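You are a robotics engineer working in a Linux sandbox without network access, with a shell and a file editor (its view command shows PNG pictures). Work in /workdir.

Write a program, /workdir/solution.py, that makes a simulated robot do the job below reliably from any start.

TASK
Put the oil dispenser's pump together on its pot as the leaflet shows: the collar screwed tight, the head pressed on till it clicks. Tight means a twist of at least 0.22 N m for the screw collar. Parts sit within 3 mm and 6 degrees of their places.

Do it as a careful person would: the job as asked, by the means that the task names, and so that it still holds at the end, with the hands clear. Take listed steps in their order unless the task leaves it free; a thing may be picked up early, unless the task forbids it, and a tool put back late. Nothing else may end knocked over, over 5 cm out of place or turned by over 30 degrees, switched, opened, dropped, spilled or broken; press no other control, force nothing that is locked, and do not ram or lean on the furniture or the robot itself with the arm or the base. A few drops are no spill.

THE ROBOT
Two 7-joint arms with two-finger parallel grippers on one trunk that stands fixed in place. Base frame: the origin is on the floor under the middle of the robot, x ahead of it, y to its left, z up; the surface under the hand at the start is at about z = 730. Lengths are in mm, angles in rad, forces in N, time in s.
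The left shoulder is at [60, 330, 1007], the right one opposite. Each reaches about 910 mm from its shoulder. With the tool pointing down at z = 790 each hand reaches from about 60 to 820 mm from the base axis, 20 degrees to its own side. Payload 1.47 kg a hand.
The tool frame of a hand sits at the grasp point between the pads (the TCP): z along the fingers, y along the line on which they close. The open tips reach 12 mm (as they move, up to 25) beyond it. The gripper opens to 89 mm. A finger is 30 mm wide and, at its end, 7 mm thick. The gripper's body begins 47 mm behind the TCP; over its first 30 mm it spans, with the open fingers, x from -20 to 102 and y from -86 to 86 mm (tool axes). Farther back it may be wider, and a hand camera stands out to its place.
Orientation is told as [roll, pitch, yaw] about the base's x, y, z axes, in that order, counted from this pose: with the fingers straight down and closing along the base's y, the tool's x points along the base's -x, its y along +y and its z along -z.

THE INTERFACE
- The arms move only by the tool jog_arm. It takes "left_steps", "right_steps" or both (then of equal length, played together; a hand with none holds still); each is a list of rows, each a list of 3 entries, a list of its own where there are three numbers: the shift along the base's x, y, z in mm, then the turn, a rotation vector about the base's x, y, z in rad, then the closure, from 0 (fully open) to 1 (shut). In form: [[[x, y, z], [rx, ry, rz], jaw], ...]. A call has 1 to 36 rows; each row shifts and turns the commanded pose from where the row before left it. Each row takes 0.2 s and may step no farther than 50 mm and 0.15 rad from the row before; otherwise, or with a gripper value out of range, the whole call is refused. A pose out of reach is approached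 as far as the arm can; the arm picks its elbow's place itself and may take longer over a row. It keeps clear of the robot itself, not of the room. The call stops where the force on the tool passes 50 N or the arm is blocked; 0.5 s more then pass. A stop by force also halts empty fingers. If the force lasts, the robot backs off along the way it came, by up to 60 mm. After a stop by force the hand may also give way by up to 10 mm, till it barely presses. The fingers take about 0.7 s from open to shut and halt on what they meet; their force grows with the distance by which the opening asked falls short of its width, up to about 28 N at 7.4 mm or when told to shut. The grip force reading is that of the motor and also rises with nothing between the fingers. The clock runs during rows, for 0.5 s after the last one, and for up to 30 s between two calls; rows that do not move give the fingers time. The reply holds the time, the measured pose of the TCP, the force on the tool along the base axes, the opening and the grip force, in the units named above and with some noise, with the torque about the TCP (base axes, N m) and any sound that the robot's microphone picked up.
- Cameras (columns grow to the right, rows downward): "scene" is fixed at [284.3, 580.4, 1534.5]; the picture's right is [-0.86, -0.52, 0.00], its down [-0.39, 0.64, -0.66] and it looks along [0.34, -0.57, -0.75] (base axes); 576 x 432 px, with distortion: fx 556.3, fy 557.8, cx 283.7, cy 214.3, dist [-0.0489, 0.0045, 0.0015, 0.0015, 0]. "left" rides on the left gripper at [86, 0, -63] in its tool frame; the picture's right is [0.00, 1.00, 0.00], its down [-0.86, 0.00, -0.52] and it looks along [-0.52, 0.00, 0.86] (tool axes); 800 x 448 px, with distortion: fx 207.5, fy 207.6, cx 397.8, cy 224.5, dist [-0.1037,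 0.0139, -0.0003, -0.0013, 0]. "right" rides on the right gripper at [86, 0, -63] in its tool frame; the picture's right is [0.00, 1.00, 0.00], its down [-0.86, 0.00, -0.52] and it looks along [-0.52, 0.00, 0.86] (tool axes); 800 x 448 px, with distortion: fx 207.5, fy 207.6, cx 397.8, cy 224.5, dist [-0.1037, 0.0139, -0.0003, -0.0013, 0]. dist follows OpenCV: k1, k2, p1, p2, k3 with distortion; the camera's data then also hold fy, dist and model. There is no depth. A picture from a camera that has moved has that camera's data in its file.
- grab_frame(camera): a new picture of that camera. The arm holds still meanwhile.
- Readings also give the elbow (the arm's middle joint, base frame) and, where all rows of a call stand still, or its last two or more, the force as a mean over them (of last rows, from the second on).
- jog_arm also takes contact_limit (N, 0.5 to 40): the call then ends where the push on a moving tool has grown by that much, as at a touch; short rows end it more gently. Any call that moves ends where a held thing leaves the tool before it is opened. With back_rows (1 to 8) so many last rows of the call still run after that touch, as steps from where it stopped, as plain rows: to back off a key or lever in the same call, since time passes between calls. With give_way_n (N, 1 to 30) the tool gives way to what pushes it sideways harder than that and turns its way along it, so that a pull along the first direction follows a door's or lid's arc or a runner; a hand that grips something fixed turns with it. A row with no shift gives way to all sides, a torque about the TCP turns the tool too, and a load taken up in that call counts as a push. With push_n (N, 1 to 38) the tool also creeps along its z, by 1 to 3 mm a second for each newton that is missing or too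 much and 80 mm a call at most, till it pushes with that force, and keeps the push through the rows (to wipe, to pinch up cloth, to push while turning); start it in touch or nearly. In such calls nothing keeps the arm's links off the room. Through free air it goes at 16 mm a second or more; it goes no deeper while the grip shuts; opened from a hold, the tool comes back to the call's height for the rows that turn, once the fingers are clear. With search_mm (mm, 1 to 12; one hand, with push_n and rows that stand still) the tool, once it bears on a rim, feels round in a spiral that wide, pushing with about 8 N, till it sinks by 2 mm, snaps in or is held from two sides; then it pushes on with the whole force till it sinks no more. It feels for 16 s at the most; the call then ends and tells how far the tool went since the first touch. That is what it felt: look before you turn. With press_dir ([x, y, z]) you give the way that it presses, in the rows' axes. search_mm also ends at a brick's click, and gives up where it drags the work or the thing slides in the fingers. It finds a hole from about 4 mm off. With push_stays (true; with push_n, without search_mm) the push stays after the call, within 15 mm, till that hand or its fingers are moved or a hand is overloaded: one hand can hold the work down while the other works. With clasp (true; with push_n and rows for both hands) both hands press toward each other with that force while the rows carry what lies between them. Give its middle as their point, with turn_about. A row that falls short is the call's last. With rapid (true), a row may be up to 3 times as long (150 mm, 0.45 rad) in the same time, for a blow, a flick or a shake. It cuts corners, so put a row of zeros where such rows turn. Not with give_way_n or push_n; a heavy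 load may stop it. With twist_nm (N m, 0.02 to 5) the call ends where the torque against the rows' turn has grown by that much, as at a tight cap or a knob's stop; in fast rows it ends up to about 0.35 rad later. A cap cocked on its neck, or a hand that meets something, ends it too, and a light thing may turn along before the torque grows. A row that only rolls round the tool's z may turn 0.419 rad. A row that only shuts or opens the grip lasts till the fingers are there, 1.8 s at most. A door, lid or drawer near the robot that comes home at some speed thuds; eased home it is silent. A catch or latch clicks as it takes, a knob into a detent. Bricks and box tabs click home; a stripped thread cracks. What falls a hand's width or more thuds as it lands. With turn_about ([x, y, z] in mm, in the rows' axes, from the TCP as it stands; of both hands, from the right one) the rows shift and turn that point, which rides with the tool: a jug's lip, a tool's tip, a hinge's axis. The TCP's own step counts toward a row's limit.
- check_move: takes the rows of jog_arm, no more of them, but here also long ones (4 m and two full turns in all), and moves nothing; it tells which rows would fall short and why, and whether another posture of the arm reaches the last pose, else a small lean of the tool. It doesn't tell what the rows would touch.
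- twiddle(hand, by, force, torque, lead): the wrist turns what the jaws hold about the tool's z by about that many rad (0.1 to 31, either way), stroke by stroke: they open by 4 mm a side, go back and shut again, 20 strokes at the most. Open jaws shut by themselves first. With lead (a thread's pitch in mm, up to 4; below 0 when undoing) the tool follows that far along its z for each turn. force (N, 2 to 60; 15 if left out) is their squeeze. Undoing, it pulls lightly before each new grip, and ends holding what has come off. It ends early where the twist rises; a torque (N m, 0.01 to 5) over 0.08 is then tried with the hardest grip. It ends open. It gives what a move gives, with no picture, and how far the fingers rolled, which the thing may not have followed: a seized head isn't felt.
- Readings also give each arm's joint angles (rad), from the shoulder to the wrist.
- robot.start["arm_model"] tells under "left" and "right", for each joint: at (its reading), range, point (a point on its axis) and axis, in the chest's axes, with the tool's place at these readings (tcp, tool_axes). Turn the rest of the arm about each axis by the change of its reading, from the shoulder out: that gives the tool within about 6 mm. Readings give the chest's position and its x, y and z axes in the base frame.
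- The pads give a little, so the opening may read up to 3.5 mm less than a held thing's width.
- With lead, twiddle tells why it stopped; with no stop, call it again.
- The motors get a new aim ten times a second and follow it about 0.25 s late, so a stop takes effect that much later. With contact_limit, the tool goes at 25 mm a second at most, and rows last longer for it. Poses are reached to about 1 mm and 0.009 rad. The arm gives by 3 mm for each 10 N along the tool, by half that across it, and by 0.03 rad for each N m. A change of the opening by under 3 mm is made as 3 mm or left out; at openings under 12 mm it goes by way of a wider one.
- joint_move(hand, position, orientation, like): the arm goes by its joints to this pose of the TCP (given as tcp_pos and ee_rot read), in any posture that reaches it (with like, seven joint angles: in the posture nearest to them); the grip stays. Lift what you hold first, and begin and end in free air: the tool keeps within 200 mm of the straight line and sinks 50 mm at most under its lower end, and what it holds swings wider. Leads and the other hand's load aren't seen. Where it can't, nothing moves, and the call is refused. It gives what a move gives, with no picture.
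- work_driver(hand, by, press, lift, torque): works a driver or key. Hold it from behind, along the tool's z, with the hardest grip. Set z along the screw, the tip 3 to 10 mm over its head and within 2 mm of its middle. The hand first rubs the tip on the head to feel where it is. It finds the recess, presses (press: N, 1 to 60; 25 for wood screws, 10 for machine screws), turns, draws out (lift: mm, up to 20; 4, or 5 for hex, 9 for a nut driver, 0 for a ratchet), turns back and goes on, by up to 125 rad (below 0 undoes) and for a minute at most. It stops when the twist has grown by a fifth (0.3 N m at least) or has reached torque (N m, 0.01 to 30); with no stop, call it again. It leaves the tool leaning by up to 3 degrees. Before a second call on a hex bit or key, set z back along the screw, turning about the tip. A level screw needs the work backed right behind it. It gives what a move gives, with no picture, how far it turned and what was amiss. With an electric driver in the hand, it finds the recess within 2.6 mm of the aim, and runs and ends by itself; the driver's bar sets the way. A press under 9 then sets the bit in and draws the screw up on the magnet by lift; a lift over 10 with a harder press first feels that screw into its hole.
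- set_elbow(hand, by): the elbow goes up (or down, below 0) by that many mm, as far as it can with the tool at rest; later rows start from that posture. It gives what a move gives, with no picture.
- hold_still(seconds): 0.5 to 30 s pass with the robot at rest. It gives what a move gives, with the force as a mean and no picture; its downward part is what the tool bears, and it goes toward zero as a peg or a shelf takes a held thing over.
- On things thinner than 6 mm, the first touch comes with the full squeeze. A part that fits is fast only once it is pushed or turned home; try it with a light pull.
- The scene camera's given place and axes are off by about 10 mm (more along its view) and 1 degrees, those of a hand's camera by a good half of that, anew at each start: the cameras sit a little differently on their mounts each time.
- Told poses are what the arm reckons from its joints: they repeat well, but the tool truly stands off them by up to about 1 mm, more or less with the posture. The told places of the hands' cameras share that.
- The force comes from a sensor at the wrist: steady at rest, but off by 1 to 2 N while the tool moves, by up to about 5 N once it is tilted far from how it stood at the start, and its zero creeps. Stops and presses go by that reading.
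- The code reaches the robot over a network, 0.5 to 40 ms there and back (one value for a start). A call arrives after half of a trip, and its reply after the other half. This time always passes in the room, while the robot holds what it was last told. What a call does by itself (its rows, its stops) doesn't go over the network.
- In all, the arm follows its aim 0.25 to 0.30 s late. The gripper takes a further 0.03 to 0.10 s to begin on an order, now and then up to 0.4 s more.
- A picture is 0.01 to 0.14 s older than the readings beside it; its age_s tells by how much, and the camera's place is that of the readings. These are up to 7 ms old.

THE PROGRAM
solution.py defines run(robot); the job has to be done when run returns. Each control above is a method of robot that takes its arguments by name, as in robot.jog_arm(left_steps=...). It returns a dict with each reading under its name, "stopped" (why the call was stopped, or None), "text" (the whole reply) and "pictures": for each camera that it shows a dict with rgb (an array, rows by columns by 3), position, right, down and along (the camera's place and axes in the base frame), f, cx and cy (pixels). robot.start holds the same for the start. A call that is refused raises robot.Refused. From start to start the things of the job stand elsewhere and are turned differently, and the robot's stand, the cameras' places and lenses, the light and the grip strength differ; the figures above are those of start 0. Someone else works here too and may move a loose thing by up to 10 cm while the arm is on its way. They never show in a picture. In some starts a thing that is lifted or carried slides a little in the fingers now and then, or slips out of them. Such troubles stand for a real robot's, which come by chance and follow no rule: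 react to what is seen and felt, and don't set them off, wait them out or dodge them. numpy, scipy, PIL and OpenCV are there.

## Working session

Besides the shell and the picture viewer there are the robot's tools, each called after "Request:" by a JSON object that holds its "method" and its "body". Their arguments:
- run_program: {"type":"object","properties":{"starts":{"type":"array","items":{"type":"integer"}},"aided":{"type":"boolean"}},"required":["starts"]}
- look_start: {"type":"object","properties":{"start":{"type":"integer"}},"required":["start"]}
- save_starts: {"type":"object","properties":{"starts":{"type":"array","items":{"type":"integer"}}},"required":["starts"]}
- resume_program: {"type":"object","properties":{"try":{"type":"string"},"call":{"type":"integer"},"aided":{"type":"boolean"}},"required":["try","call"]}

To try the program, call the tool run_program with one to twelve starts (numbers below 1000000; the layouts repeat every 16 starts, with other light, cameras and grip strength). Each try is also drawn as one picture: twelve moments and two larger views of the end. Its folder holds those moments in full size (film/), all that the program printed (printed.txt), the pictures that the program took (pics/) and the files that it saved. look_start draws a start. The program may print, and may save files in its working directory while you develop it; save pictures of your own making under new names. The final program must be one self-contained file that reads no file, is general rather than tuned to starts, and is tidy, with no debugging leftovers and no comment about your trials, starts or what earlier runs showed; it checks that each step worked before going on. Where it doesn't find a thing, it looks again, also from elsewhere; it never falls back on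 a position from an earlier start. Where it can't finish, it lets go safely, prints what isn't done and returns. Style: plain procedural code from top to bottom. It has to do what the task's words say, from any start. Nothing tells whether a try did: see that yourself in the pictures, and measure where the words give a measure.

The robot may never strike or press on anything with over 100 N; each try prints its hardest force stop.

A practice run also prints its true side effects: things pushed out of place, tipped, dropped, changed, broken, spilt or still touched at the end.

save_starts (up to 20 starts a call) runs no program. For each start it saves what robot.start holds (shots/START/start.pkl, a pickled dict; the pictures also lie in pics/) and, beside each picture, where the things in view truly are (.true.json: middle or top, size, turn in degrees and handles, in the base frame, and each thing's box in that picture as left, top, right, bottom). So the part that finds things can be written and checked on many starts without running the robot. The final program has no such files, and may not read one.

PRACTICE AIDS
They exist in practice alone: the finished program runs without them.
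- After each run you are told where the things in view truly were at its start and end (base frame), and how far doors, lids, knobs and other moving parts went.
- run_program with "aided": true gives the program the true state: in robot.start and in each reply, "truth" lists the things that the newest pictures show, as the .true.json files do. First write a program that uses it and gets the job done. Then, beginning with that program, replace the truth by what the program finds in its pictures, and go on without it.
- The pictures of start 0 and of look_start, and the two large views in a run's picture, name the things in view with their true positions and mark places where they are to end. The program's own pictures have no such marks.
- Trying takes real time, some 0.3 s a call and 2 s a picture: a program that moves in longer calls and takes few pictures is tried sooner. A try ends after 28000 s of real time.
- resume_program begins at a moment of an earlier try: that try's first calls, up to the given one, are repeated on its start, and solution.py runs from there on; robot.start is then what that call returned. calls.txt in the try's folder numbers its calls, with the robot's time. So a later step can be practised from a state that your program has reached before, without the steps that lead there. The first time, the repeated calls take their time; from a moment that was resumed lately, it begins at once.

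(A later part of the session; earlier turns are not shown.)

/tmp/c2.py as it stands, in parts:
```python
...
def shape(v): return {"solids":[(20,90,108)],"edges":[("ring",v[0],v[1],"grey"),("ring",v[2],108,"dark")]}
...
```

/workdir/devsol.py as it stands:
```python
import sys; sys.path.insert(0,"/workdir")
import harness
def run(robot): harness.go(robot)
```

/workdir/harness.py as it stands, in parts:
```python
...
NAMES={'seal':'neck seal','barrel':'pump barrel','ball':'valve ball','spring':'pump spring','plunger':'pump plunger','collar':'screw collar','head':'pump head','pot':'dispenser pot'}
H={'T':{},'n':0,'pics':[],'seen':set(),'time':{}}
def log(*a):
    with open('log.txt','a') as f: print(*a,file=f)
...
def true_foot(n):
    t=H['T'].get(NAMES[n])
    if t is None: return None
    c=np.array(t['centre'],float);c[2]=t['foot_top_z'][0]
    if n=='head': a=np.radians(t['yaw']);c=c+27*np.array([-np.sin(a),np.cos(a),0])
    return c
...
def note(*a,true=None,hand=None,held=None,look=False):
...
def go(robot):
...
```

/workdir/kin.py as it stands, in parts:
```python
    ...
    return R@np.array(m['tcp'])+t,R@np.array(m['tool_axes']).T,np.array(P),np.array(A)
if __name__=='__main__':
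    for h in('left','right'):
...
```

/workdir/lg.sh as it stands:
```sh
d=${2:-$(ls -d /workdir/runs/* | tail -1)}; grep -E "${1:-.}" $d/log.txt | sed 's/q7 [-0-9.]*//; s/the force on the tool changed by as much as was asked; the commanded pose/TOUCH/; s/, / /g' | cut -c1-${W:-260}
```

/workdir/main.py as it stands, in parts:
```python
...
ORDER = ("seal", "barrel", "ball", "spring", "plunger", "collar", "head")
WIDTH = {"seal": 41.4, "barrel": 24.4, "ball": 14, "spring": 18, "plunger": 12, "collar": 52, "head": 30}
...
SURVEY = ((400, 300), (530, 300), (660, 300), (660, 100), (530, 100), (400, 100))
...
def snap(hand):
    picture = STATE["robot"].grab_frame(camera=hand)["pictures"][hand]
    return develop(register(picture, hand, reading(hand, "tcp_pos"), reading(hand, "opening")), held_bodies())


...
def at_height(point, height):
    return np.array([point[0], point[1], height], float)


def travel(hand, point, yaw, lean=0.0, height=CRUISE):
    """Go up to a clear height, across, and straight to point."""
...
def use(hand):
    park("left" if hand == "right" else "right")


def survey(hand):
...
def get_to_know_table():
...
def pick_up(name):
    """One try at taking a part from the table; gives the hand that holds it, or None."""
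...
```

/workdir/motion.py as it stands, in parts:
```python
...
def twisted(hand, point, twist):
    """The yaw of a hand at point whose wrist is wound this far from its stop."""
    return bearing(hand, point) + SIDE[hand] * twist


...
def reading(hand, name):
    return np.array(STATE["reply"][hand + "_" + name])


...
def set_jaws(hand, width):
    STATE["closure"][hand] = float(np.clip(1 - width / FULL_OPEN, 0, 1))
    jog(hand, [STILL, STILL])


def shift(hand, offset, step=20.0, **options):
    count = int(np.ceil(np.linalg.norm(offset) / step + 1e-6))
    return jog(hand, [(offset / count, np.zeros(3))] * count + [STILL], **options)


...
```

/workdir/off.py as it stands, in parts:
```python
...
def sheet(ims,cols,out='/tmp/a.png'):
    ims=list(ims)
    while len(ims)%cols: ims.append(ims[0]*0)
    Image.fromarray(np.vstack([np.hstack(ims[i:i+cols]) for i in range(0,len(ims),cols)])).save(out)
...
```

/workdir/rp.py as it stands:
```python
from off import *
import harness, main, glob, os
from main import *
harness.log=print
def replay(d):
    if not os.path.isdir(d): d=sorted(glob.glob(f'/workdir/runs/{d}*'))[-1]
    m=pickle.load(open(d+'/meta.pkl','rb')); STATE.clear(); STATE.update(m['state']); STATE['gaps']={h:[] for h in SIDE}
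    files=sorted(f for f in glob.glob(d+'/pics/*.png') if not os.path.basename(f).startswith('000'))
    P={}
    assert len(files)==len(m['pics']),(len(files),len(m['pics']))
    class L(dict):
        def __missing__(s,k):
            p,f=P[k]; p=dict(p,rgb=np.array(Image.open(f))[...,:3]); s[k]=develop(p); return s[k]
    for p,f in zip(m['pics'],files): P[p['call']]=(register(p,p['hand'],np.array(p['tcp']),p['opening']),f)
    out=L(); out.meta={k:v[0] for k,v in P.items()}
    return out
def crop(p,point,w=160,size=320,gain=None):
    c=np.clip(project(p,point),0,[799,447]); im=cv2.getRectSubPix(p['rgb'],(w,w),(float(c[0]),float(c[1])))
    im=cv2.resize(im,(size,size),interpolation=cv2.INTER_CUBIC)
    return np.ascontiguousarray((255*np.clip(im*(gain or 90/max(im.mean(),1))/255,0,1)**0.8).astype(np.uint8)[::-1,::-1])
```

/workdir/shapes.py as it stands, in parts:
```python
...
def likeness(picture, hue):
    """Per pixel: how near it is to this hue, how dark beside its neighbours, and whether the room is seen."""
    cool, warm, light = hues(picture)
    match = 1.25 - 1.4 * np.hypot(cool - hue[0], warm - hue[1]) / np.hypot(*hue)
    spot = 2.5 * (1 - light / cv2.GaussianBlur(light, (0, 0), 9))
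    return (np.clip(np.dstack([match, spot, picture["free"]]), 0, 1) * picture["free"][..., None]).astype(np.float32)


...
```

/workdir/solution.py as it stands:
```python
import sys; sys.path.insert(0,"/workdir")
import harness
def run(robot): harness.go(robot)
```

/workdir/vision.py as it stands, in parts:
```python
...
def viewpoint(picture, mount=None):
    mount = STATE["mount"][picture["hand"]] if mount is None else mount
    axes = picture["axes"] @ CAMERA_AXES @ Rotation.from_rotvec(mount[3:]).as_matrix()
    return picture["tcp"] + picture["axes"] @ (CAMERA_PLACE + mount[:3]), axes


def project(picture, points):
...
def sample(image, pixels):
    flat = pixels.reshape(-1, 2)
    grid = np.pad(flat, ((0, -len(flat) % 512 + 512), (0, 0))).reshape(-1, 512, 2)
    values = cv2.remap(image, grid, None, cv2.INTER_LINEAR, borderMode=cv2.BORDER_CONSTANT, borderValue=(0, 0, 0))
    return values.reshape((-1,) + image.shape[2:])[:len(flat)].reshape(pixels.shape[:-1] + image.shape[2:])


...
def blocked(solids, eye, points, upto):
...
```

View /tmp/a.png

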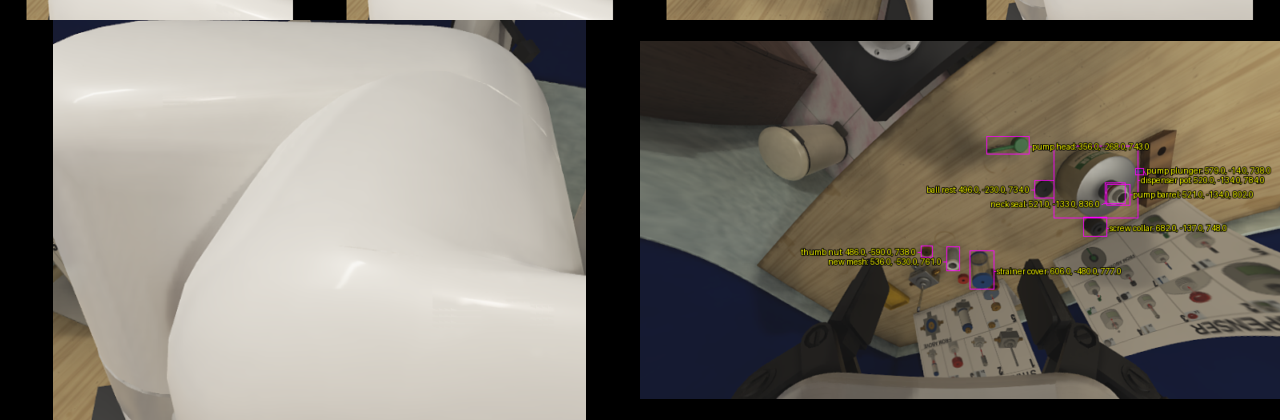

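```bash
cd /workdir
cp /tmp/fh.py /tmp/fh2.py /workdir/
cat > devdrop.py <<'E'
import sys; sys.path.insert(0,"/workdir")
import harness, main
from main import *
def experiment(robot):
    STATE.update(robot=robot, reply=robot.start, closure={hand: 0.0 for hand in SIDE}, held=None, places={}, level={},
                 gaps={hand: [] for hand in SIDE}, mount={hand: np.zeros(6) for hand in SIDE},
                 wood={hand: np.full(3, 100.0) for hand in SIDE}, loose=list(ORDER), label=None)
    get_to_know_table()
    rng=np.random.default_rng(int(abs(STATE['places']['pot'][0])*1000))
    for name in ("ball","seal","collar","head","spring","plunger","barrel"):
        STATE['loose']=[name]+[n for n in ORDER if n!=name]
        hand=pick_up(name)
        if not hand: note('no pick',name); continue
        h=rng.uniform(10,120); shift(hand,h*UP,step=30)
        tcp=reading(hand,'tcp_pos'); pot=STATE['places']['pot']; way=(pot-tcp)*(1,1,0); way/=np.linalg.norm(way)
        STATE['closure'][hand]=float(1-(WIDTH[name]+8)/FULL_OPEN)
        v=20*UP if rng.random()<.6 else 15*way+5*UP
        jog(hand,[(v,np.zeros(3))]*4); jog(hand,[STILL]*12); STATE['held']=None
        snap(hand); note('dropped',name,h+50,v,true=name)
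    note('SURVEY')
    survey('left'); survey('right')
    for name in ORDER: note('final',name,harness.H['T'][harness.NAMES[name]]['centre'],true=name)
    for name in ORDER:
        t=harness.H['T'][harness.NAMES[name]]; c=np.array(t['centre'])
        if t['tilt']<20 and name!='ball' or c[2]<700: continue
        hand='left' if c[1]>0 else 'right'; use(hand); set_jaws(hand,WIDTH[name]+14)
        yaw=twisted(hand,c,rng.uniform(.5,3)); lean=rng.choice([0,.3])
        for z in (960,900):
            travel(hand,at_height(c,z),yaw,lean); snap(hand); note('close',name,true=name)
main.run=experiment
def run(robot): harness.go(robot)
E
cp devdrop.py solution.py
```

```text
(no output)
```

Request:
{"method": "run_program", "body": {"starts": [32,33,34,36,40,41,45,47], "aided": true}}

```text
start 32: the program ran to its end; ended at 379 s after 266 calls; force stops 0; side effects: none; picture: runs/024_start32/film.png
truly, at the start (base frame, mm): dispenser pot middle [560.0, 92.0, 784.0], turned -96.0 degrees; neck seal middle [414.0, 129.0, 736.0], turned -118.0 degrees; pump barrel middle [700.0, 90.0, 785.0], turned 73.0 degrees; valve ball middle [709.0, -4.0, 737.0], turned 124.0 degrees; pump spring middle [392.0, 13.0, 755.0], turned 52.0 degrees; pump plunger middle [589.0, 270.0, 773.0], turned -104.0 degrees; screw collar middle [598.0, -47.0, 748.0], turned -77.0 degrees; pump head middle [453.0, -125.0, 743.0], turned 19.0 degrees; strainer cover middle [606.0, -280.0, 777.0], turned 90.0 degrees; ball rest middle [496.0, -30.0, 734.0], turned 90.0 degrees; new mesh middle [536.0, -330.0, 761.0], turned 90.0 degrees; thumb nut middle [486.0, -390.0, 738.0], turned 90.0 degrees; clogged mesh middle [686.0, -280.0, 761.0], turned 90.0 degrees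; drying block middle [589.0, 270.0, 743.0], turned -104.0 degrees; mesh retainer middle [656.0, -370.0, 737.0], turned 90.0 degrees
truly, at the end (base frame, mm):

start 33: the program ran to its end; ended at 360 s after 246 calls; force stops 0; side effects: none; picture: runs/024_start33/film.png
truly, at the start (base frame, mm): dispenser pot middle [553.0, -107.0, 784.0], turned -95.0 degrees; neck seal middle [390.0, -214.0, 736.0], turned 35.0 degrees; pump barrel middle [570.0, 129.0, 785.0], turned 85.0 degrees; valve ball middle [587.0, -291.0, 737.0], turned -144.0 degrees; pump spring middle [692.0, -168.0, 755.0], turned 111.0 degrees; pump plunger middle [574.0, 35.0, 773.0], turned -78.0 degrees; screw collar middle [409.0, -128.0, 748.0], turned -152.0 degrees; pump head middle [565.0, -379.0, 743.0], turned 34.0 degrees; ball rest middle [496.0, -230.0, 734.0], turned 90.0 degrees; drying block middle [574.0, 35.0, 743.0], turned -78.0 degrees; strainer cover middle [606.0, -480.0, 777.0], turned 90.0 degrees
truly, at the end (base frame, mm): dispenser pot middle [553.0, -107.0, 784.0], turned -95.0 degrees; neck seal middle [435.0, -232.0, 736.0], turned 25.0 degrees; pump barrel middle [568.0, 131.0, 785.0], turned 78.0 degrees; valve ball middle [586.0, -291.0, 737.0], turned -143.0 degrees; pump spring middle [692.0, -168.0, 755.0], turned 111.0 degrees; pump plunger middle [554.0, 118.0, 738.0], turned 52.0 degrees; screw collar middle [456.0, -103.0, 748.0], turned -166.0 degrees; pump head middle [525.0, -365.0, 743.0], turned 103.0 degrees; drying block middle [574.0, 35.0, 743.0], turned -78.0 degrees; leaflet middle [851.0, -108.0, 863.0], turned -93.0 degrees; new mesh middle [536.0, -530.0, 761.0], turned 90.0 degrees; ball rest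 middle [496.0, -230.0, 734.0], turned 90.0 degrees; small coconut oil bottle middle [566.0, 487.0, 788.0], turned -70.0 degrees; strainer cover middle [606.0, -480.0, 777.0], turned 90.0 degrees; small coconut oil bottle middle [486.0, 487.0, 788.0], turned -90.0 degrees; thumb nut middle [486.0, -590.0, 738.0], turned 90.0 degrees

start 34: the program ran to its end; ended at 388 s after 272 calls; force stops 0; side effects: none; picture: runs/024_start34/film.png
truly, at the start (base frame, mm): dispenser pot middle [569.0, 65.0, 784.0], turned -91.0 degrees; neck seal middle [679.0, -239.0, 736.0], turned 60.0 degrees; pump barrel middle [448.0, 77.0, 785.0], turned 142.0 degrees; pump spring middle [422.0, 187.0, 755.0], turned 133.0 degrees; pump plunger middle [600.0, 222.0, 773.0], turned -99.0 degrees; screw collar middle [380.0, -72.0, 748.0], turned 102.0 degrees; pump head middle [511.0, -236.0, 743.0], turned -30.0 degrees; ball rest middle [496.0, -80.0, 734.0], turned 90.0 degrees; drying block middle [600.0, 222.0, 743.0], turned -99.0 degrees; strainer cover middle [606.0, -330.0, 777.0], turned 90.0 degrees; new mesh middle [536.0, -380.0, 761.0], turned 90.0 degrees
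truly, at the end (base frame, mm): dispenser pot middle [569.0, 65.0, 784.0], turned -91.0 degrees; neck seal middle [671.0, -238.0, 736.0], turned 56.0 degrees; pump barrel middle [449.0, 78.0, 785.0], turned 143.0 degrees; pump spring middle [402.0, 198.0, 739.0], turned 60.0 degrees; pump plunger middle [600.0, 222.0, 773.0], turned -108.0 degrees; screw collar middle [510.0, -14.0, 756.0], turned 103.0 degrees; pump head middle [522.0, -259.0, 740.0], turned 40.0 degrees; strainer cover middle [606.0, -330.0, 777.0], turned 90.0 degrees; new mesh middle [536.0, -380.0, 761.0], turned 90.0 degrees; clogged mesh middle [686.0, -330.0, 761.0], turned 90.0 degrees; thumb nut middle [486.0, -440.0, 738.0], turned 90.0 degrees; ball rest middle [496.0, -80.0, 734.0], turned 90.0 degrees; mesh retainer middle [656.0, -420.0, 737.0], turned 90.0 degrees; small coconut oil bottle middle [406.0, 637.0, 788.0], turned -110.0 degrees; leaflet middle [833.0, -40.0, 863.0], turned -87.0 degrees; small coconut oil bottle middle [486.0, 637.0, 788.0], turned -90.0 degrees

start 36: the program ran to its end; ended at 414 s after 289 calls; force stops 0; side effects: none; picture: runs/024_start36/film.png
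truly, at the start (base frame, mm): dispenser pot middle [438.0, -51.0, 784.0], turned 105.0 degrees; neck seal middle [740.0, -147.0, 736.0], turned -71.0 degrees; pump barrel middle [641.0, 153.0, 785.0], turned 55.0 degrees; valve ball middle [625.0, -239.0, 737.0], turned 94.0 degrees; pump spring middle [644.0, -171.0, 755.0], turned -68.0 degrees; pump plunger middle [640.0, 60.0, 773.0], turned -96.0 degrees; screw collar middle [581.0, -41.0, 748.0], turned -83.0 degrees; pump head middle [656.0, -362.0, 743.0], turned 86.0 degrees; drying block middle [640.0, 60.0, 743.0], turned -96.0 degrees; thumb nut middle [536.0, -540.0, 738.0], turned 90.0 degrees; new mesh middle [586.0, -480.0, 761.0], turned 90.0 degrees
truly, at the end (base frame, mm): dispenser pot middle [438.0, -51.0, 784.0], turned 105.0 degrees; neck seal middle [724.0, -175.0, 736.0], turned -70.0 degrees; pump barrel middle [591.0, 175.0, 747.0], turned 64.0 degrees; valve ball middle [623.0, -239.0, 737.0], turned 95.0 degrees; pump spring middle [660.0, -129.0, 739.0], turned -22.0 degrees; pump plunger middle [643.0, 63.0, 764.0], turned -104.0 degrees; screw collar middle [574.0, -24.0, 748.0], turned -82.0 degrees; pump head middle [672.0, -359.0, 743.0], turned 114.0 degrees; drying block middle [640.0, 60.0, 743.0], turned -96.0 degrees; leaflet middle [895.0, -47.0, 863.0], turned -90.0 degrees; ball rest middle [546.0, -180.0, 734.0], turned 90.0 degrees; new mesh middle [586.0, -480.0, 761.0], turned 90.0 degrees; thumb nut middle [536.0, -540.0, 738.0], turned 90.0 degrees; strainer cover middle [656.0, -430.0, 777.0], turned 90.0 degrees

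start 40: the program ran to its end; ended at 356 s after 250 calls; force stops 0; side effects: none; picture: runs/024_start40/film.png
truly, at the start (base frame, mm): dispenser pot middle [520.0, 60.0, 784.0], turned 7.0 degrees; neck seal middle [744.0, -24.0, 736.0], turned 153.0 degrees; pump barrel middle [463.0, 201.0, 785.0], turned 85.0 degrees; valve ball middle [677.0, -82.0, 737.0], turned 74.0 degrees; pump spring middle [688.0, 25.0, 755.0], turned -60.0 degrees; pump plunger middle [655.0, 208.0, 773.0], turned -93.0 degrees; screw collar middle [565.0, -182.0, 748.0], turned 128.0 degrees; pump head middle [678.0, -199.0, 743.0], turned -54.0 degrees; ball rest middle [546.0, -80.0, 734.0], turned 90.0 degrees; strainer cover middle [656.0, -330.0, 777.0], turned 90.0 degrees; new mesh middle [586.0, -380.0, 761.0], turned 90.0 degrees; thumb nut middle [536.0, -440.0, 738.0], turned 90.0 degrees; clogged mesh middle [736.0, -330.0, 761.0], turned 90.0 degrees; drying block middle [655.0, 208.0, 743.0], turned -93.0 degrees
truly, at the end (base frame, mm):

start 41: the program ran to its end; ended at 402 s after 286 calls; force stops 0; side effects: none; picture: runs/024_start41/film.png
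truly, at the start (base frame, mm): dispenser pot middle [636.0, -83.0, 784.0], turned -93.0 degrees; neck seal middle [459.0, -134.0, 736.0], turned 154.0 degrees; pump barrel middle [577.0, 118.0, 785.0], turned -118.0 degrees; valve ball middle [735.0, -137.0, 737.0], turned 16.0 degrees; pump spring middle [639.0, -222.0, 755.0], turned 166.0 degrees; pump plunger middle [633.0, 33.0, 773.0], turned -90.0 degrees; screw collar middle [460.0, 31.0, 748.0], turned 93.0 degrees; pump head middle [787.0, -358.0, 743.0], turned 109.0 degrees; ball rest middle [546.0, -230.0, 734.0], turned 90.0 degrees; drying block middle [633.0, 33.0, 743.0], turned -90.0 degrees; strainer cover middle [656.0, -480.0, 777.0], turned 90.0 degrees; small coconut oil bottle middle [456.0, 487.0, 788.0], turned -110.0 degrees; small coconut oil bottle middle [536.0, 487.0, 788.0], turned -90.0 degrees; new mesh middle [586.0, -530.0, 761.0], turned 90.0 degrees; small coconut oil bottle middle [616.0, 487.0, 788.0], turned -70.0 degrees
truly, at the end (base frame, mm): dispenser pot middle [636.0, -83.0, 784.0], turned -93.0 degrees; neck seal middle [451.0, -146.0, 736.0], turned 150.0 degrees; pump barrel middle [613.0, 85.0, 760.0], turned 162.0 degrees; valve ball middle [735.0, -137.0, 737.0], turned 16.0 degrees; pump spring middle [663.0, -238.0, 739.0], turned -123.0 degrees; pump plunger middle [634.0, 33.0, 773.0], turned -82.0 degrees; screw collar middle [416.0, 88.0, 748.0], turned 94.0 degrees; pump head middle [699.0, -474.0, 740.0], turned -109.0 degrees; strainer cover middle [656.0, -480.0, 777.0], turned 90.0 degrees; clogged mesh middle [736.0, -480.0, 761.0], turned 90.0 degrees; new mesh middle [586.0, -530.0, 761.0], turned 90.0 degrees; mesh retainer middle [706.0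, -570.0, 737.0], turned 90.0 degrees; thumb nut middle [536.0, -590.0, 738.0], turned 90.0 degrees; leaflet middle [885.0, -670.0, 863.0], turned -90.0 degrees; small coconut oil bottle middle [456.0, 487.0, 788.0], turned -110.0 degrees; ball rest middle [546.0, -230.0, 734.0], turned 90.0 degrees

start 45: the program ran to its end; ended at 368 s after 263 calls; force stops 0; side effects: none; picture: runs/024_start45/film.png
truly, at the start (base frame, mm): dispenser pot middle [485.0, -45.0, 784.0], turned -80.0 degrees; neck seal middle [424.0, -202.0, 736.0], turned -63.0 degrees; pump barrel middle [648.0, 161.0, 785.0], turned 5.0 degrees; valve ball middle [574.0, -290.0, 737.0], turned 108.0 degrees; pump spring middle [682.0, 41.0, 755.0], turned 168.0 degrees; pump plunger middle [636.0, 90.0, 773.0], turned -90.0 degrees; screw collar middle [664.0, -200.0, 748.0], turned -163.0 degrees; pump head middle [715.0, -58.0, 743.0], turned 40.0 degrees; drying block middle [636.0, 90.0, 743.0], turned -90.0 degrees; ball rest middle [546.0, -180.0, 734.0], turned 90.0 degrees; small coconut oil bottle middle [456.0, 537.0, 788.0], turned -110.0 degrees; small coconut oil bottle middle [536.0, 537.0, 788.0], turned -90.0 degrees
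truly, at the end (base frame, mm): dispenser pot middle [485.0, -45.0, 784.0], turned -80.0 degrees; neck seal middle [417.0, -206.0, 736.0], turned -60.0 degrees; pump barrel middle [648.0, 160.0, 785.0], turned 4.0 degrees; valve ball middle [572.0, -291.0, 737.0], turned 108.0 degrees; pump spring middle [738.0, -60.0, 739.0], turned 101.0 degrees; pump plunger middle [637.0, 90.0, 773.0], turned -99.0 degrees; screw collar middle [662.0, -199.0, 748.0], turned -165.0 degrees; pump head middle [710.0, -79.0, 743.0], turned -78.0 degrees; leaflet middle [910.0, -53.0, 863.0], turned -89.0 degrees; drying block middle [636.0, 90.0, 743.0], turned -90.0 degrees; ball rest middle [546.0, -180.0, 734.0], turned 90.0 degrees; small coconut oil bottle middle [456.0, 537.0, 788.0], turned -110.0 degrees; strainer cover middle [656.0, -430.0, 777.0], turned 90.0 degrees; small coconut oil bottle middle [536.0, 537.0, 788.0], turned -90.0 degrees; clogged mesh middle [736.0, -430.0, 761.0], turned 90.0 degrees; small coconut oil bottle middle [616.0, 537.0, 788.0], turned -70.0 degrees

start 47: the program ran to its end; ended at 393 s after 289 calls; force stops 0; side effects: none; picture: runs/024_start47/film.png
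truly, at the start (base frame, mm): dispenser pot middle [590.0, 57.0, 784.0], turned -98.0 degrees; neck seal middle [571.0, -203.0, 736.0], turned -20.0 degrees; pump barrel middle [410.0, 188.0, 785.0], turned 63.0 degrees; valve ball middle [457.0, -178.0, 737.0], turned 82.0 degrees; pump spring middle [694.0, 134.0, 755.0], turned 16.0 degrees; pump plunger middle [601.0, 202.0, 773.0], turned -94.0 degrees; screw collar middle [408.0, -112.0, 748.0], turned 76.0 degrees; pump head middle [449.0, 55.0, 743.0], turned 111.0 degrees; ball rest middle [496.0, -80.0, 734.0], turned 90.0 degrees; strainer cover middle [606.0, -330.0, 777.0], turned 90.0 degrees; new mesh middle [536.0, -380.0, 761.0], turned 90.0 degrees; clogged mesh middle [686.0, -330.0, 761.0], turned 90.0 degrees; drying block middle [601.0, 202.0, 743.0], turned -94.0 degrees; thumb nut middle [486.0, -440.0, 738.0], turned 90.0 degrees
truly, at the end (base frame, mm): dispenser pot middle [590.0, 57.0, 784.0], turned -98.0 degrees; neck seal middle [580.0, -191.0, 736.0], turned -20.0 degrees; pump barrel middle [343.0, 217.0, 747.0], turned 67.0 degrees; valve ball middle [455.0, -179.0, 737.0], turned 82.0 degrees; pump spring middle [717.0, 57.0, 739.0], turned -78.0 degrees; pump plunger middle [611.0, 325.0, 738.0], turned 17.0 degrees; screw collar middle [432.0, -65.0, 748.0], turned 69.0 degrees; pump head middle [383.0, 130.0, 740.0], turned -83.0 degrees; drying block middle [601.0, 202.0, 743.0], turned -94.0 degrees; ball rest middle [496.0, -80.0, 734.0], turned 90.0 degrees; thumb nut middle [486.0, -440.0, 738.0], turned 90.0 degrees; new mesh middle [536.0, -380.0, 761.0], turned 90.0 degrees; strainer cover middle [606.0, -330.0, 777.0], turned 90.0 degrees
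```

```bash
cd /workdir && cp devsol.py solution.py; for d in runs/024*; do echo -n "${d: -2}: "; grep -E "final|no pick" $d/log.txt | sed -E 's/.*final ([a-z]+) \(([-0-9.]+) ([-0-9.]+) ([0-9.]+)\).*TRUE(\(old\))?.*tilt ([0-9]+)/\1\5 z\4 t\6;/; s/\.00//g' | tr '\n' ' '; echo; done; grep -h dropped runs/024*/log.txt | grep -E "head|collar" | sed -E 's/TRUE.*tilt/t/' | cut -c1-70 | tr '\n' ';'
```

```text
32: seal(old) z736 t0; barrel(old) z785 t0; ball(old) z737 t9; spring(old) z755 t0; plunger(old) z773 t0; collar(old) z798 t0; head(old) z743 t0; 
33: #154 no pick spring seal z736 t180; barrel z785 t0; ball z737 t1; spring z755 t0; plunger z738 t94; collar z748 t0; head z743 t0; 
34: seal z736 t0; barrel z785 t0; ball(old) z737 t2; spring z739 t90; plunger z773 t0; collar z756 t97; head z740 t90; 
36: seal z736 t0; barrel z747 t85; ball z737 t10; spring z739 t90; plunger z764 t94; collar z748 t0; head z743 t0; 
40: seal(old) z786 t0; barrel(old) z785 t0; ball(old) z737 t35; spring(old) z755 t0; plunger(old) z773 t0; collar(old) z748 t0; head(old) z743 t0; 
41: #141 no pick collar seal z736 t0; barrel z760 t68; ball z737 t2; spring z739 t90; plunger z773 t0; collar z748 t0; head z740 t90; 
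45: seal z736 t0; barrel z785 t0; ball z737 t1; spring z739 t90; plunger z773 t0; collar z748 t0; head z743 t180; 
47: seal z736 t0; barrel z747 t85; ball z737 t2; spring z739 t90; plunger z738 t94; collar z748 t0; head z740 t90; 
#155 dropped collar 151.50 [-4.   14.46  5.  ] | t 0;#172 dropped head 102.11 [ 0.  0. 20.] | t 0;#135 dropped collar 88.83 [14.84  2.17  5.  ] | t 0;#154 dropped head 82.15 [ 0.  0. 20.] | t 0;#136 dropped collar 80.61 [ 0.  0. 20.] | t 97;#155 dropped head 78.28 [ 0.  0. 20.] | t 90;#149 dropped collar 99.00 [ 0.  0. 20.] | t 0;#168 dropped head 102.35 [-7.72 12.86  5.  ] | t 0;#136 dropped collar 123.46 [-2.73 14.75  5.  ] | t 0;#154 dropped head 98.58 [-8.98 12.02  5.  ] | t 0;#162 dropped head 101.29 [ 0.  0. 20.] | t 90;#138 dropped collar 143.68 [ 0.  0. 20.] | t 0;#157 dropped head 63.76 [ 0.  0. 20.] | t 180;#141 dropped collar 97.63 [ 0.  0. 20.] | t 0;#164 dropped head 63.69 [ 0.  0. 20.] | t 90;
```

```bash
cd /workdir && for s in 32 40; do W=170 ./lg.sh "dropped|stopped|heard|reach|END|gripped" runs/024_start$s | sed 's/| . F.*| TRUE/| TRUE/' | head -22; done; tail -3 runs/024_start32/joints.txt; python - <<'E'
from PIL import Image
import numpy as np
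ims=[np.array(Image.open(f'/workdir/runs/024_start{s}/film.png').convert('RGB'))[600:] for s in (32,40)]
Image.fromarray(np.vstack(ims)).save('/tmp/a.png')
E
```

```text
#98 gripped ball [ 8.4  -0.   31.36] | TRUE [709.  -4. 730.] yaw 124 tilt 0 inhand err [ 0.34 -1.16 -1.61]
#105 dropped ball 69.16 [ 0.  0. 20.] | TRUE [710.  -4. 729.] yaw 124 tilt 9
#126 gripped seal [ 0.01 -0.   30.55] | TRUE [414. 129. 730.] yaw -118 tilt 0 inhand err [-0.02  0.31 -0.25]
#133 dropped seal 64.62 [ 0.  0. 20.] | TRUE [413. 127. 730.] yaw -118 tilt 0
#148 gripped collar [-0.82  0.   31.3 ] | TRUE [598. -48. 730.] yaw -77 tilt 0 inhand err [ 0.88 -1.09 -0.4 ]
#153   jog_arm t=235 ['heard: thud']
#155 dropped collar 151.50 [-4.   14.46  5.  ] | TRUE(old) [598. -47. 779.] yaw -77 tilt 0
#165 gripped head [-0.06 -0.   30.14] | TRUE(old) [444.21 -99.47 730.  ] yaw 19 tilt 0 inhand err [ 0.85 -0.85 -0.54]
#170   jog_arm t=260 ['heard: thud']
#172 dropped head 102.11 [ 0.  0. 20.] | TRUE(old) [444.21 -99.47 730.  ] yaw 19 tilt 0
#183 gripped spring [ 0.11  0.   64.7 ] | TRUE(old) [392.  13. 730.] yaw 52 tilt 0 inhand err [-0.4  -0.53 -0.6 ]
#188   jog_arm t=286 ['heard: thud']
#190 dropped spring 116.76 [13.57  6.4   5.  ] | TRUE(old) [392.  13. 730.] yaw 52 tilt 0
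#203 gripped plunger [-0.37 -0.   76.39] | TRUE(old) [589. 270. 736.] yaw -104 tilt 0 inhand err [-1.03 -1.19 -0.49]
#208   jog_arm t=311 ['heard: thud']
#210 dropped plunger 93.99 [ 0.  0. 20.] | TRUE(old) [589. 270. 736.] yaw -104 tilt 0
#222 gripped barrel [ -0.03   0.   126.69] | TRUE(old) [700.  90. 730.] yaw 73 tilt 0 inhand err [-0.74  0.52 -0.49]
#227   jog_arm t=335 ['heard: thud']
#229 dropped barrel 112.27 [-15.     0.32   5.  ] | TRUE(old) [700.  90. 730.] yaw 73 tilt 0
END calls 266 pics 84 real 638 sim 379.1 {'jog_arm': 468 'set_elbow': 21 'grab_frame': 91} cpu 27
#87 gripped ball [ 7.33  0.   27.88] | TRUE [677. -83. 730.] yaw 74 tilt 2 inhand err [ 1.87  0.87 -0.39]
#94 dropped ball 93.59 [-10.84  10.37   5.  ] | TRUE [671. -77. 727.] yaw 69 tilt 35
#109 gripped seal [ 1.53  0.   30.73] | TRUE [744. -25. 730.] yaw 153 tilt 0 inhand err [-0.45 -1.17 -0.07]
#114   jog_arm t=178 ['heard: thud']
#116 dropped seal 158.43 [-13.97   5.47   5.  ] | TRUE(old) [744. -25. 780.] yaw 153 tilt 0
#129 gripped collar [ 0.3  -0.   30.97] | TRUE(old) [ 565. -182.  730.] yaw 128 tilt 0 inhand err [-0.5  -1.02  0.02]
#134   jog_arm t=206 ['heard: thud']
#136 dropped collar 123.46 [-2.73 14.75  5.  ] | TRUE(old) [ 565. -182.  730.] yaw 128 tilt 0
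#147 gripped head [-0.1  -0.   31.07] | TRUE(old) [ 699.84 -183.13  730.  ] yaw -54 tilt 0 inhand err [-1.76  0.41  0.04
#152   jog_arm t=233 ['heard: thud']
#154 dropped head 98.58 [-8.98 12.02  5.  ] | TRUE(old) [ 699.84 -183.13  730.  ] yaw -54 tilt 0
#171 gripped spring [ 2.84 -0.   63.99] | TRUE(old) [688.  25. 730.] yaw -60 tilt 0 inhand err [ 0.44  0.16 -0.65]
#176   jog_arm t=269 ['heard: thud']
#178 dropped spring 165.31 [-14.62   3.34   5.  ] | TRUE(old) [688.  25. 730.] yaw -60 tilt 0
#188 gripped plunger [-0.31  0.   77.44] | TRUE(old) [655. 208. 736.] yaw -93 tilt 0 inhand err [-0.07 -0.08 -0.44]
#195 dropped plunger 73.82 [ 0.  0. 20.] | TRUE(old) [655. 208. 736.] yaw -93 tilt 0
#208 gripped barrel [  0.05   0.   126.32] | TRUE(old) [463. 201. 730.] yaw 85 tilt 0 inhand err [ 0.76  0.19 -0.22]
#213   jog_arm t=316 ['heard: thud']
#215 dropped barrel 169.03 [ 0.  0. 20.] | TRUE(old) [463. 201. 730.] yaw 85 tilt 0
END calls 250 pics 84 real 601 sim 355.5 {'jog_arm': 442 'set_elbow': 17 'grab_frame': 92} cpu 26
262 r [658. -30. 960.] [ 0.    0.   -2.24] [ 0.48  0.77 -0.04  0.95  0.02  1.42 -0.45] [ 275. -219. 1180.]
264 r [658. -30. 960.] [ 0.    0.   -2.23] [ 0.48  0.77 -0.04  0.95  0.02  1.42 -0.45] [ 275. -219. 1180.]
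265 r [673. -22. 899.] [-0.01  0.   -2.23] [ 0.48  0.88 -0.03  0.94  0.03  1.33 -0.46] [ 291. -212. 1154.]
```

View /tmp/a.png

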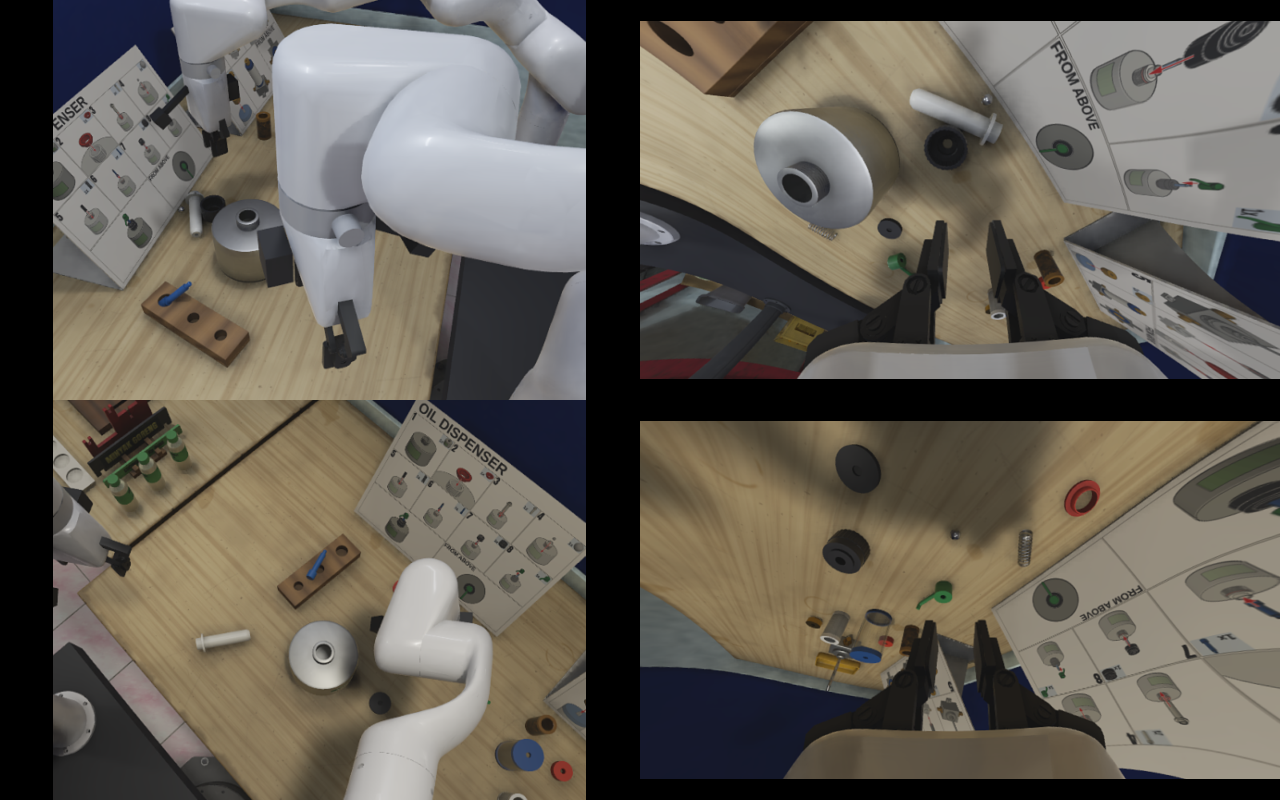

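```bash
cd /workdir
cat > /tmp/v3.py <<'E'
from rp import *
import re
ims=[]
for s in (33,34,36,41,45,47):
    run=f'/workdir/runs/024_start{s}'; P=replay(run); seen=set()
    for l in reversed(open(run+'/log.txt').readlines()):
        m=re.match(r'#(\d+) close (\w+)',l)
        if m and m.group(2)!='ball' and m.group(2) not in seen:
            seen.add(m.group(2)); p=P[int(m.group(1))]
            ims.append(crop(p,np.array(p['T'][NAMES[m.group(2)]]['centre']),w=130,size=200,gain=110/p['rgb'].mean()))
sheet(ims,6)
E
python /tmp/v3.py
```

```text
(no output)
```

View /tmp/a.png

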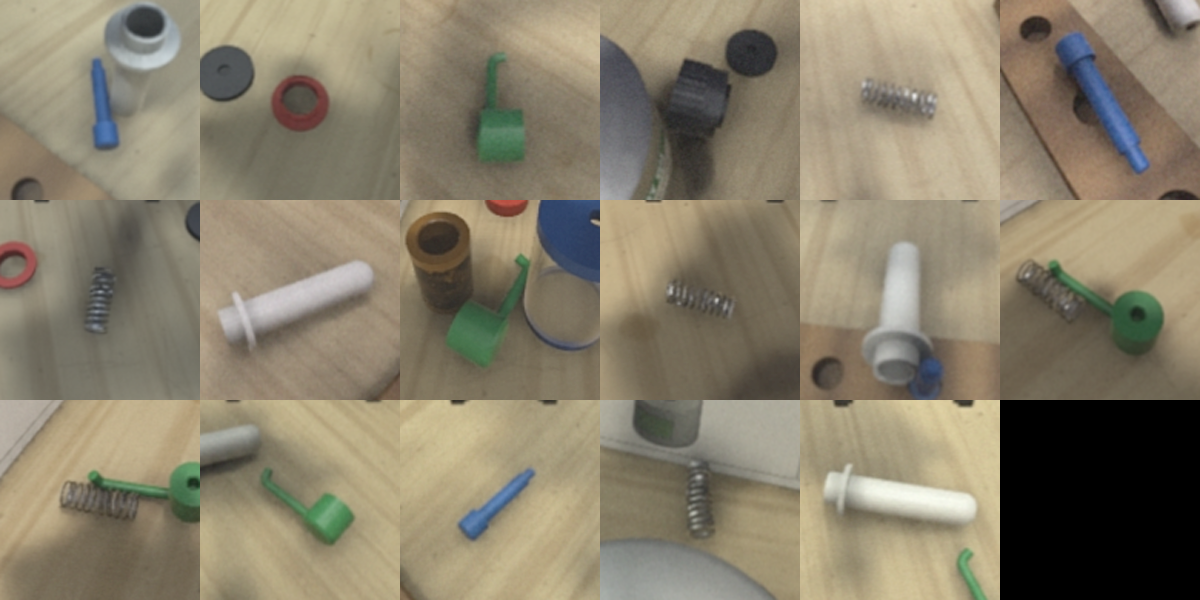

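```bash
cd /workdir && cat > fp.py <<'E'
from rp import *
import re,time
BODY = {"seal": [(20.8, 8, 12), (15, 0, 8)], "barrel": [(20, 96, 99), (12.2, 0, 111)], "ball": [(6, 1, 13)], "spring": [(9, 0, 50)],
        "plunger": [(9.5, 0, 14), (6, 14, 63), (4, 63, 75)], "collar": [(26, 0, 20), (24.5, 20, 32), (16, 32, 36)], "head": [(15, 0, 26)]}
SPOUT=np.array([(x,0,19) for x in range(14,66,2)]+[(66,0,z) for z in (17,15,13)],float)
def gap_to(name,pts):
    r,z=np.hypot(pts[:,0],pts[:,1]),pts[:,2]
    gap=np.min([np.max([r-R,lo-z,z-hi],0) for R,lo,hi in BODY[name]],0)
    if name=='seal': gap=np.maximum(gap,12.5-r)
    if name=='head': gap=np.minimum(gap,np.linalg.norm(pts[:,None]-SPOUT,axis=2).min(1)-4)
    return gap
def cloud(name):
    rng=np.random.default_rng(0)
    pts=rng.uniform((-32,-32,-6),(76 if name=='head' else 32,32,HEIGHT[name]+6),(60000,3)); gap=gap_to(name,pts)
    inside,shell=pts[(gap<-0.5)&(gap>-3)][:400],pts[(gap>1.5)&(gap<5)][:500]
    return inside,shell
def carve(name,pictures,points):
    total,count=np.zeros(len(points)),np.full(len(points),0.3)
    pot=STATE['places']['pot']
    for p in pictures:
        eye=viewpoint(p)[0]; im=likeness(p,LOOKS[name][0])
        if name=='spring': im[...,0]=cv2.GaussianBlur(im[...,0],(0,0),1.5)
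        v=sample(im,project(p,points)); d=np.linalg.norm(points-eye,axis=1)
        w=v[:,SEEN]*(d<450)*(200/d)*~blocked([(69,0,89),(26,89,128)],eye-pot,points-pot,1)
        total+=w*np.log(v[:,HUE]/(v[:,SEEN]+1e-3)+0.1); count+=w
    return np.exp((total+0.3*np.log(0.1))/count)
def find_pose(name,pictures,spot):
    reach=0.5*HEIGHT[name]+(60 if name=='head' else 35)
    low=np.array([spot[0]-reach,spot[1]-reach,TABLE+1])
    grid=low+2.0*np.indices((int(reach),int(reach),int((spot[2]-TABLE+reach)/2))).transpose(1,2,3,0)
    V=carve(name,pictures,grid.reshape(-1,3)).reshape(grid.shape[:3])
    inside,shell=cloud(name); mid=inside.mean(0)
    pts=np.vstack([inside,shell])-mid; w=np.r_[np.full(len(inside),1/len(inside)),np.full(len(shell),-1/len(shell))]
    rng=np.random.default_rng(0)
    turns=Rotation.random(1500,random_state=0); centres=spot+rng.normal(0,0.12*HEIGHT[name]+3,(1500,3))*(1,1,.4)
    for spread in np.geomspace(1,0.04,14):
        world=centres[:,None]+pts@turns.as_matrix().transpose(0,2,1)
        sc=ndimage.map_coordinates(V,((world-low)/2).transpose(2,0,1),order=1,cval=0.1)@w
        sc-=0.02*np.maximum(TABLE-world[:,:len(inside),2].min(1),0)
        order=np.argsort(-sc); best=(centres[order[0]],turns[order[0]].as_matrix(),sc[order[0]])
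        keep=np.repeat(order[:60],10); new=(np.arange(600)%10>0)[:,None]
        centres=centres[keep]+new*rng.normal(0,5*spread,(600,3))
        turns=Rotation.from_rotvec(new*rng.normal(0,0.3*spread,(600,3)))*turns[keep]
    c,t,s=best
    return c-t@mid,t,s
if __name__=='__main__':
  ims=[]
  for s in (33,34,36,41,45,47):
    run=f'/workdir/runs/024_start{s}'; P=replay(run); L=open(run+'/log.txt').read()
    s0=int(re.search(r'#(\d+) SURVEY',L).group(1)); s1=int(re.search(r'#(\d+) final',L).group(1))
    sv=[P[c] for c in sorted(P.meta) if s0<c<=s1]
    for name in ORDER:
        if name=='ball': continue
        close=[P[int(c)] for c in re.findall(r'#(\d+) close '+name,L)]
        T=sv[-1]['T'][NAMES[name]]; c=np.array(T['centre']); t0=time.time()
        spot=true_foot(sv[-1]['T'],name)+13*UP if name=='head' and T['tilt']<5 else c+(4,-3,0)
        foot,turn,sc=find_pose(name,sv+close,spot)
        cen=foot+turn@(27*(name=='head'),0,HEIGHT[name]/2)
        print(s,'%-8s'%name,'centre err',(cen-c).round(1),'tilt %3.0f true %3d'%(np.degrees(np.arccos(turn[2,2])),T['tilt']),'score %.2f'%sc,'%.1fs'%(time.time()-t0))
        if close:
            p=dict(close[-1]); im=p['rgb'].copy()
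            for q in project(p,foot+cloud(name)[0]@turn.T): im[int(round(q[1]))%448,int(round(q[0]))%800]=(255,255,0)
            ims.append(crop(dict(p,rgb=im),c,w=130,size=200,gain=110/p['rgb'].mean()))
  sheet(ims,6)
E
python fp.py
```

```text
33 seal     centre err [0.2 0.3 1. ] tilt 179 true 180 score 0.56 0.9s
33 barrel   centre err [-0.3  0.2  2.9] tilt   1 true   0 score 0.26 2.2s
33 spring   centre err [0.  0.  0.6] tilt   2 true   0 score 0.26 1.0s
33 plunger  centre err [ 0.3  0.9 -0.5] tilt  94 true  94 score 0.52 1.2s
33 collar   centre err [2.5 0.2 2.6] tilt   0 true   0 score 0.48 0.9s
33 head     centre err [-1.1  0.9  6.9] tilt 152 true   0 score 0.40 1.2s
34 seal     centre err [ 0.3 -0.3  0.6] tilt   0 true   0 score 0.47 0.7s
34 barrel   centre err [-0.4  1.5  4.8] tilt   2 true   0 score 0.22 1.9s
34 spring   centre err [-0.4  0.8  0.5] tilt  90 true  90 score 0.30 1.0s
34 plunger  centre err [-0.8  0.4 11.8] tilt   1 true   0 score 0.47 1.3s
34 collar   centre err [1.1 1.3 1.4] tilt 101 true  97 score 0.47 1.0s
34 head     centre err [-0.7 -0.3  0.9] tilt  93 true  90 score 0.49 1.3s
36 seal     centre err [-0.1 -0.1  1.1] tilt   4 true   0 score 0.46 0.6s
36 barrel   centre err [0.7 1.  0.3] tilt  84 true  85 score 0.44 1.6s
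36 spring   centre err [1.3 0.2 0.3] tilt  90 true  90 score 0.32 1.1s
36 plunger  centre err [0.3 0.3 1. ] tilt  94 true  94 score 0.49 1.5s
36 collar   centre err [ 1.1 -0.7  2.7] tilt   1 true   0 score 0.48 0.9s
36 head     centre err [ -0.  -22.5  -2.2] tilt  85 true   0 score 0.33 1.3s
41 seal     centre err [0.6 0.1 0.6] tilt   0 true   0 score 0.53 0.8s
41 barrel   centre err [ 0.8 -0.2  3.3] tilt 115 true  68 score 0.40 2.0s
41 spring   centre err [ 1.6 -0.6  0.5] tilt  90 true  90 score 0.32 1.1s
41 plunger  centre err [ 0.  -0.1 11.6] tilt   2 true   0 score 0.32 1.4s
41 collar   centre err [0.5 0.3 2.5] tilt   0 true   0 score 0.50 1.0s
41 head     centre err [1.5 1.  1.2] tilt  96 true  90 score 0.41 1.5s
45 seal     centre err [ 0.9 -0.5  0.6] tilt   1 true   0 score 0.54 0.9s
45 barrel   centre err [17.9 11.5 22.8] tilt  40 true   0 score 0.18 2.1s
45 spring   centre err [-0.5 -0.1  0.7] tilt  91 true  90 score 0.26 1.2s
45 plunger  centre err [-1.  -0.1 12.7] tilt   1 true   0 score 0.46 1.5s
45 collar   centre err [0.5 2.1 8.8] tilt  33 true   0 score 0.41 0.9s
45 head     centre err [0.8 0.5 1.3] tilt 177 true 180 score 0.41 1.4s
47 seal     centre err [-0.6 -0.1  0.7] tilt   0 true   0 score 0.55 0.8s
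47 barrel   centre err [-0.4  2.5 -2. ] tilt  87 true  85 score 0.43 1.8s
47 spring   centre err [1.3 0.8 0.3] tilt  90 true  90 score 0.30 1.0s
47 plunger  centre err [ 0.6  1.3 -0.1] tilt  94 true  94 score 0.57 1.2s
47 collar   centre err [0.1 0.1 2.5] tilt   1 true   0 score 0.49 0.9s
47 head     centre err [0.3 0.8 1.3] tilt  99 true  90 score 0.50 1.4s
```

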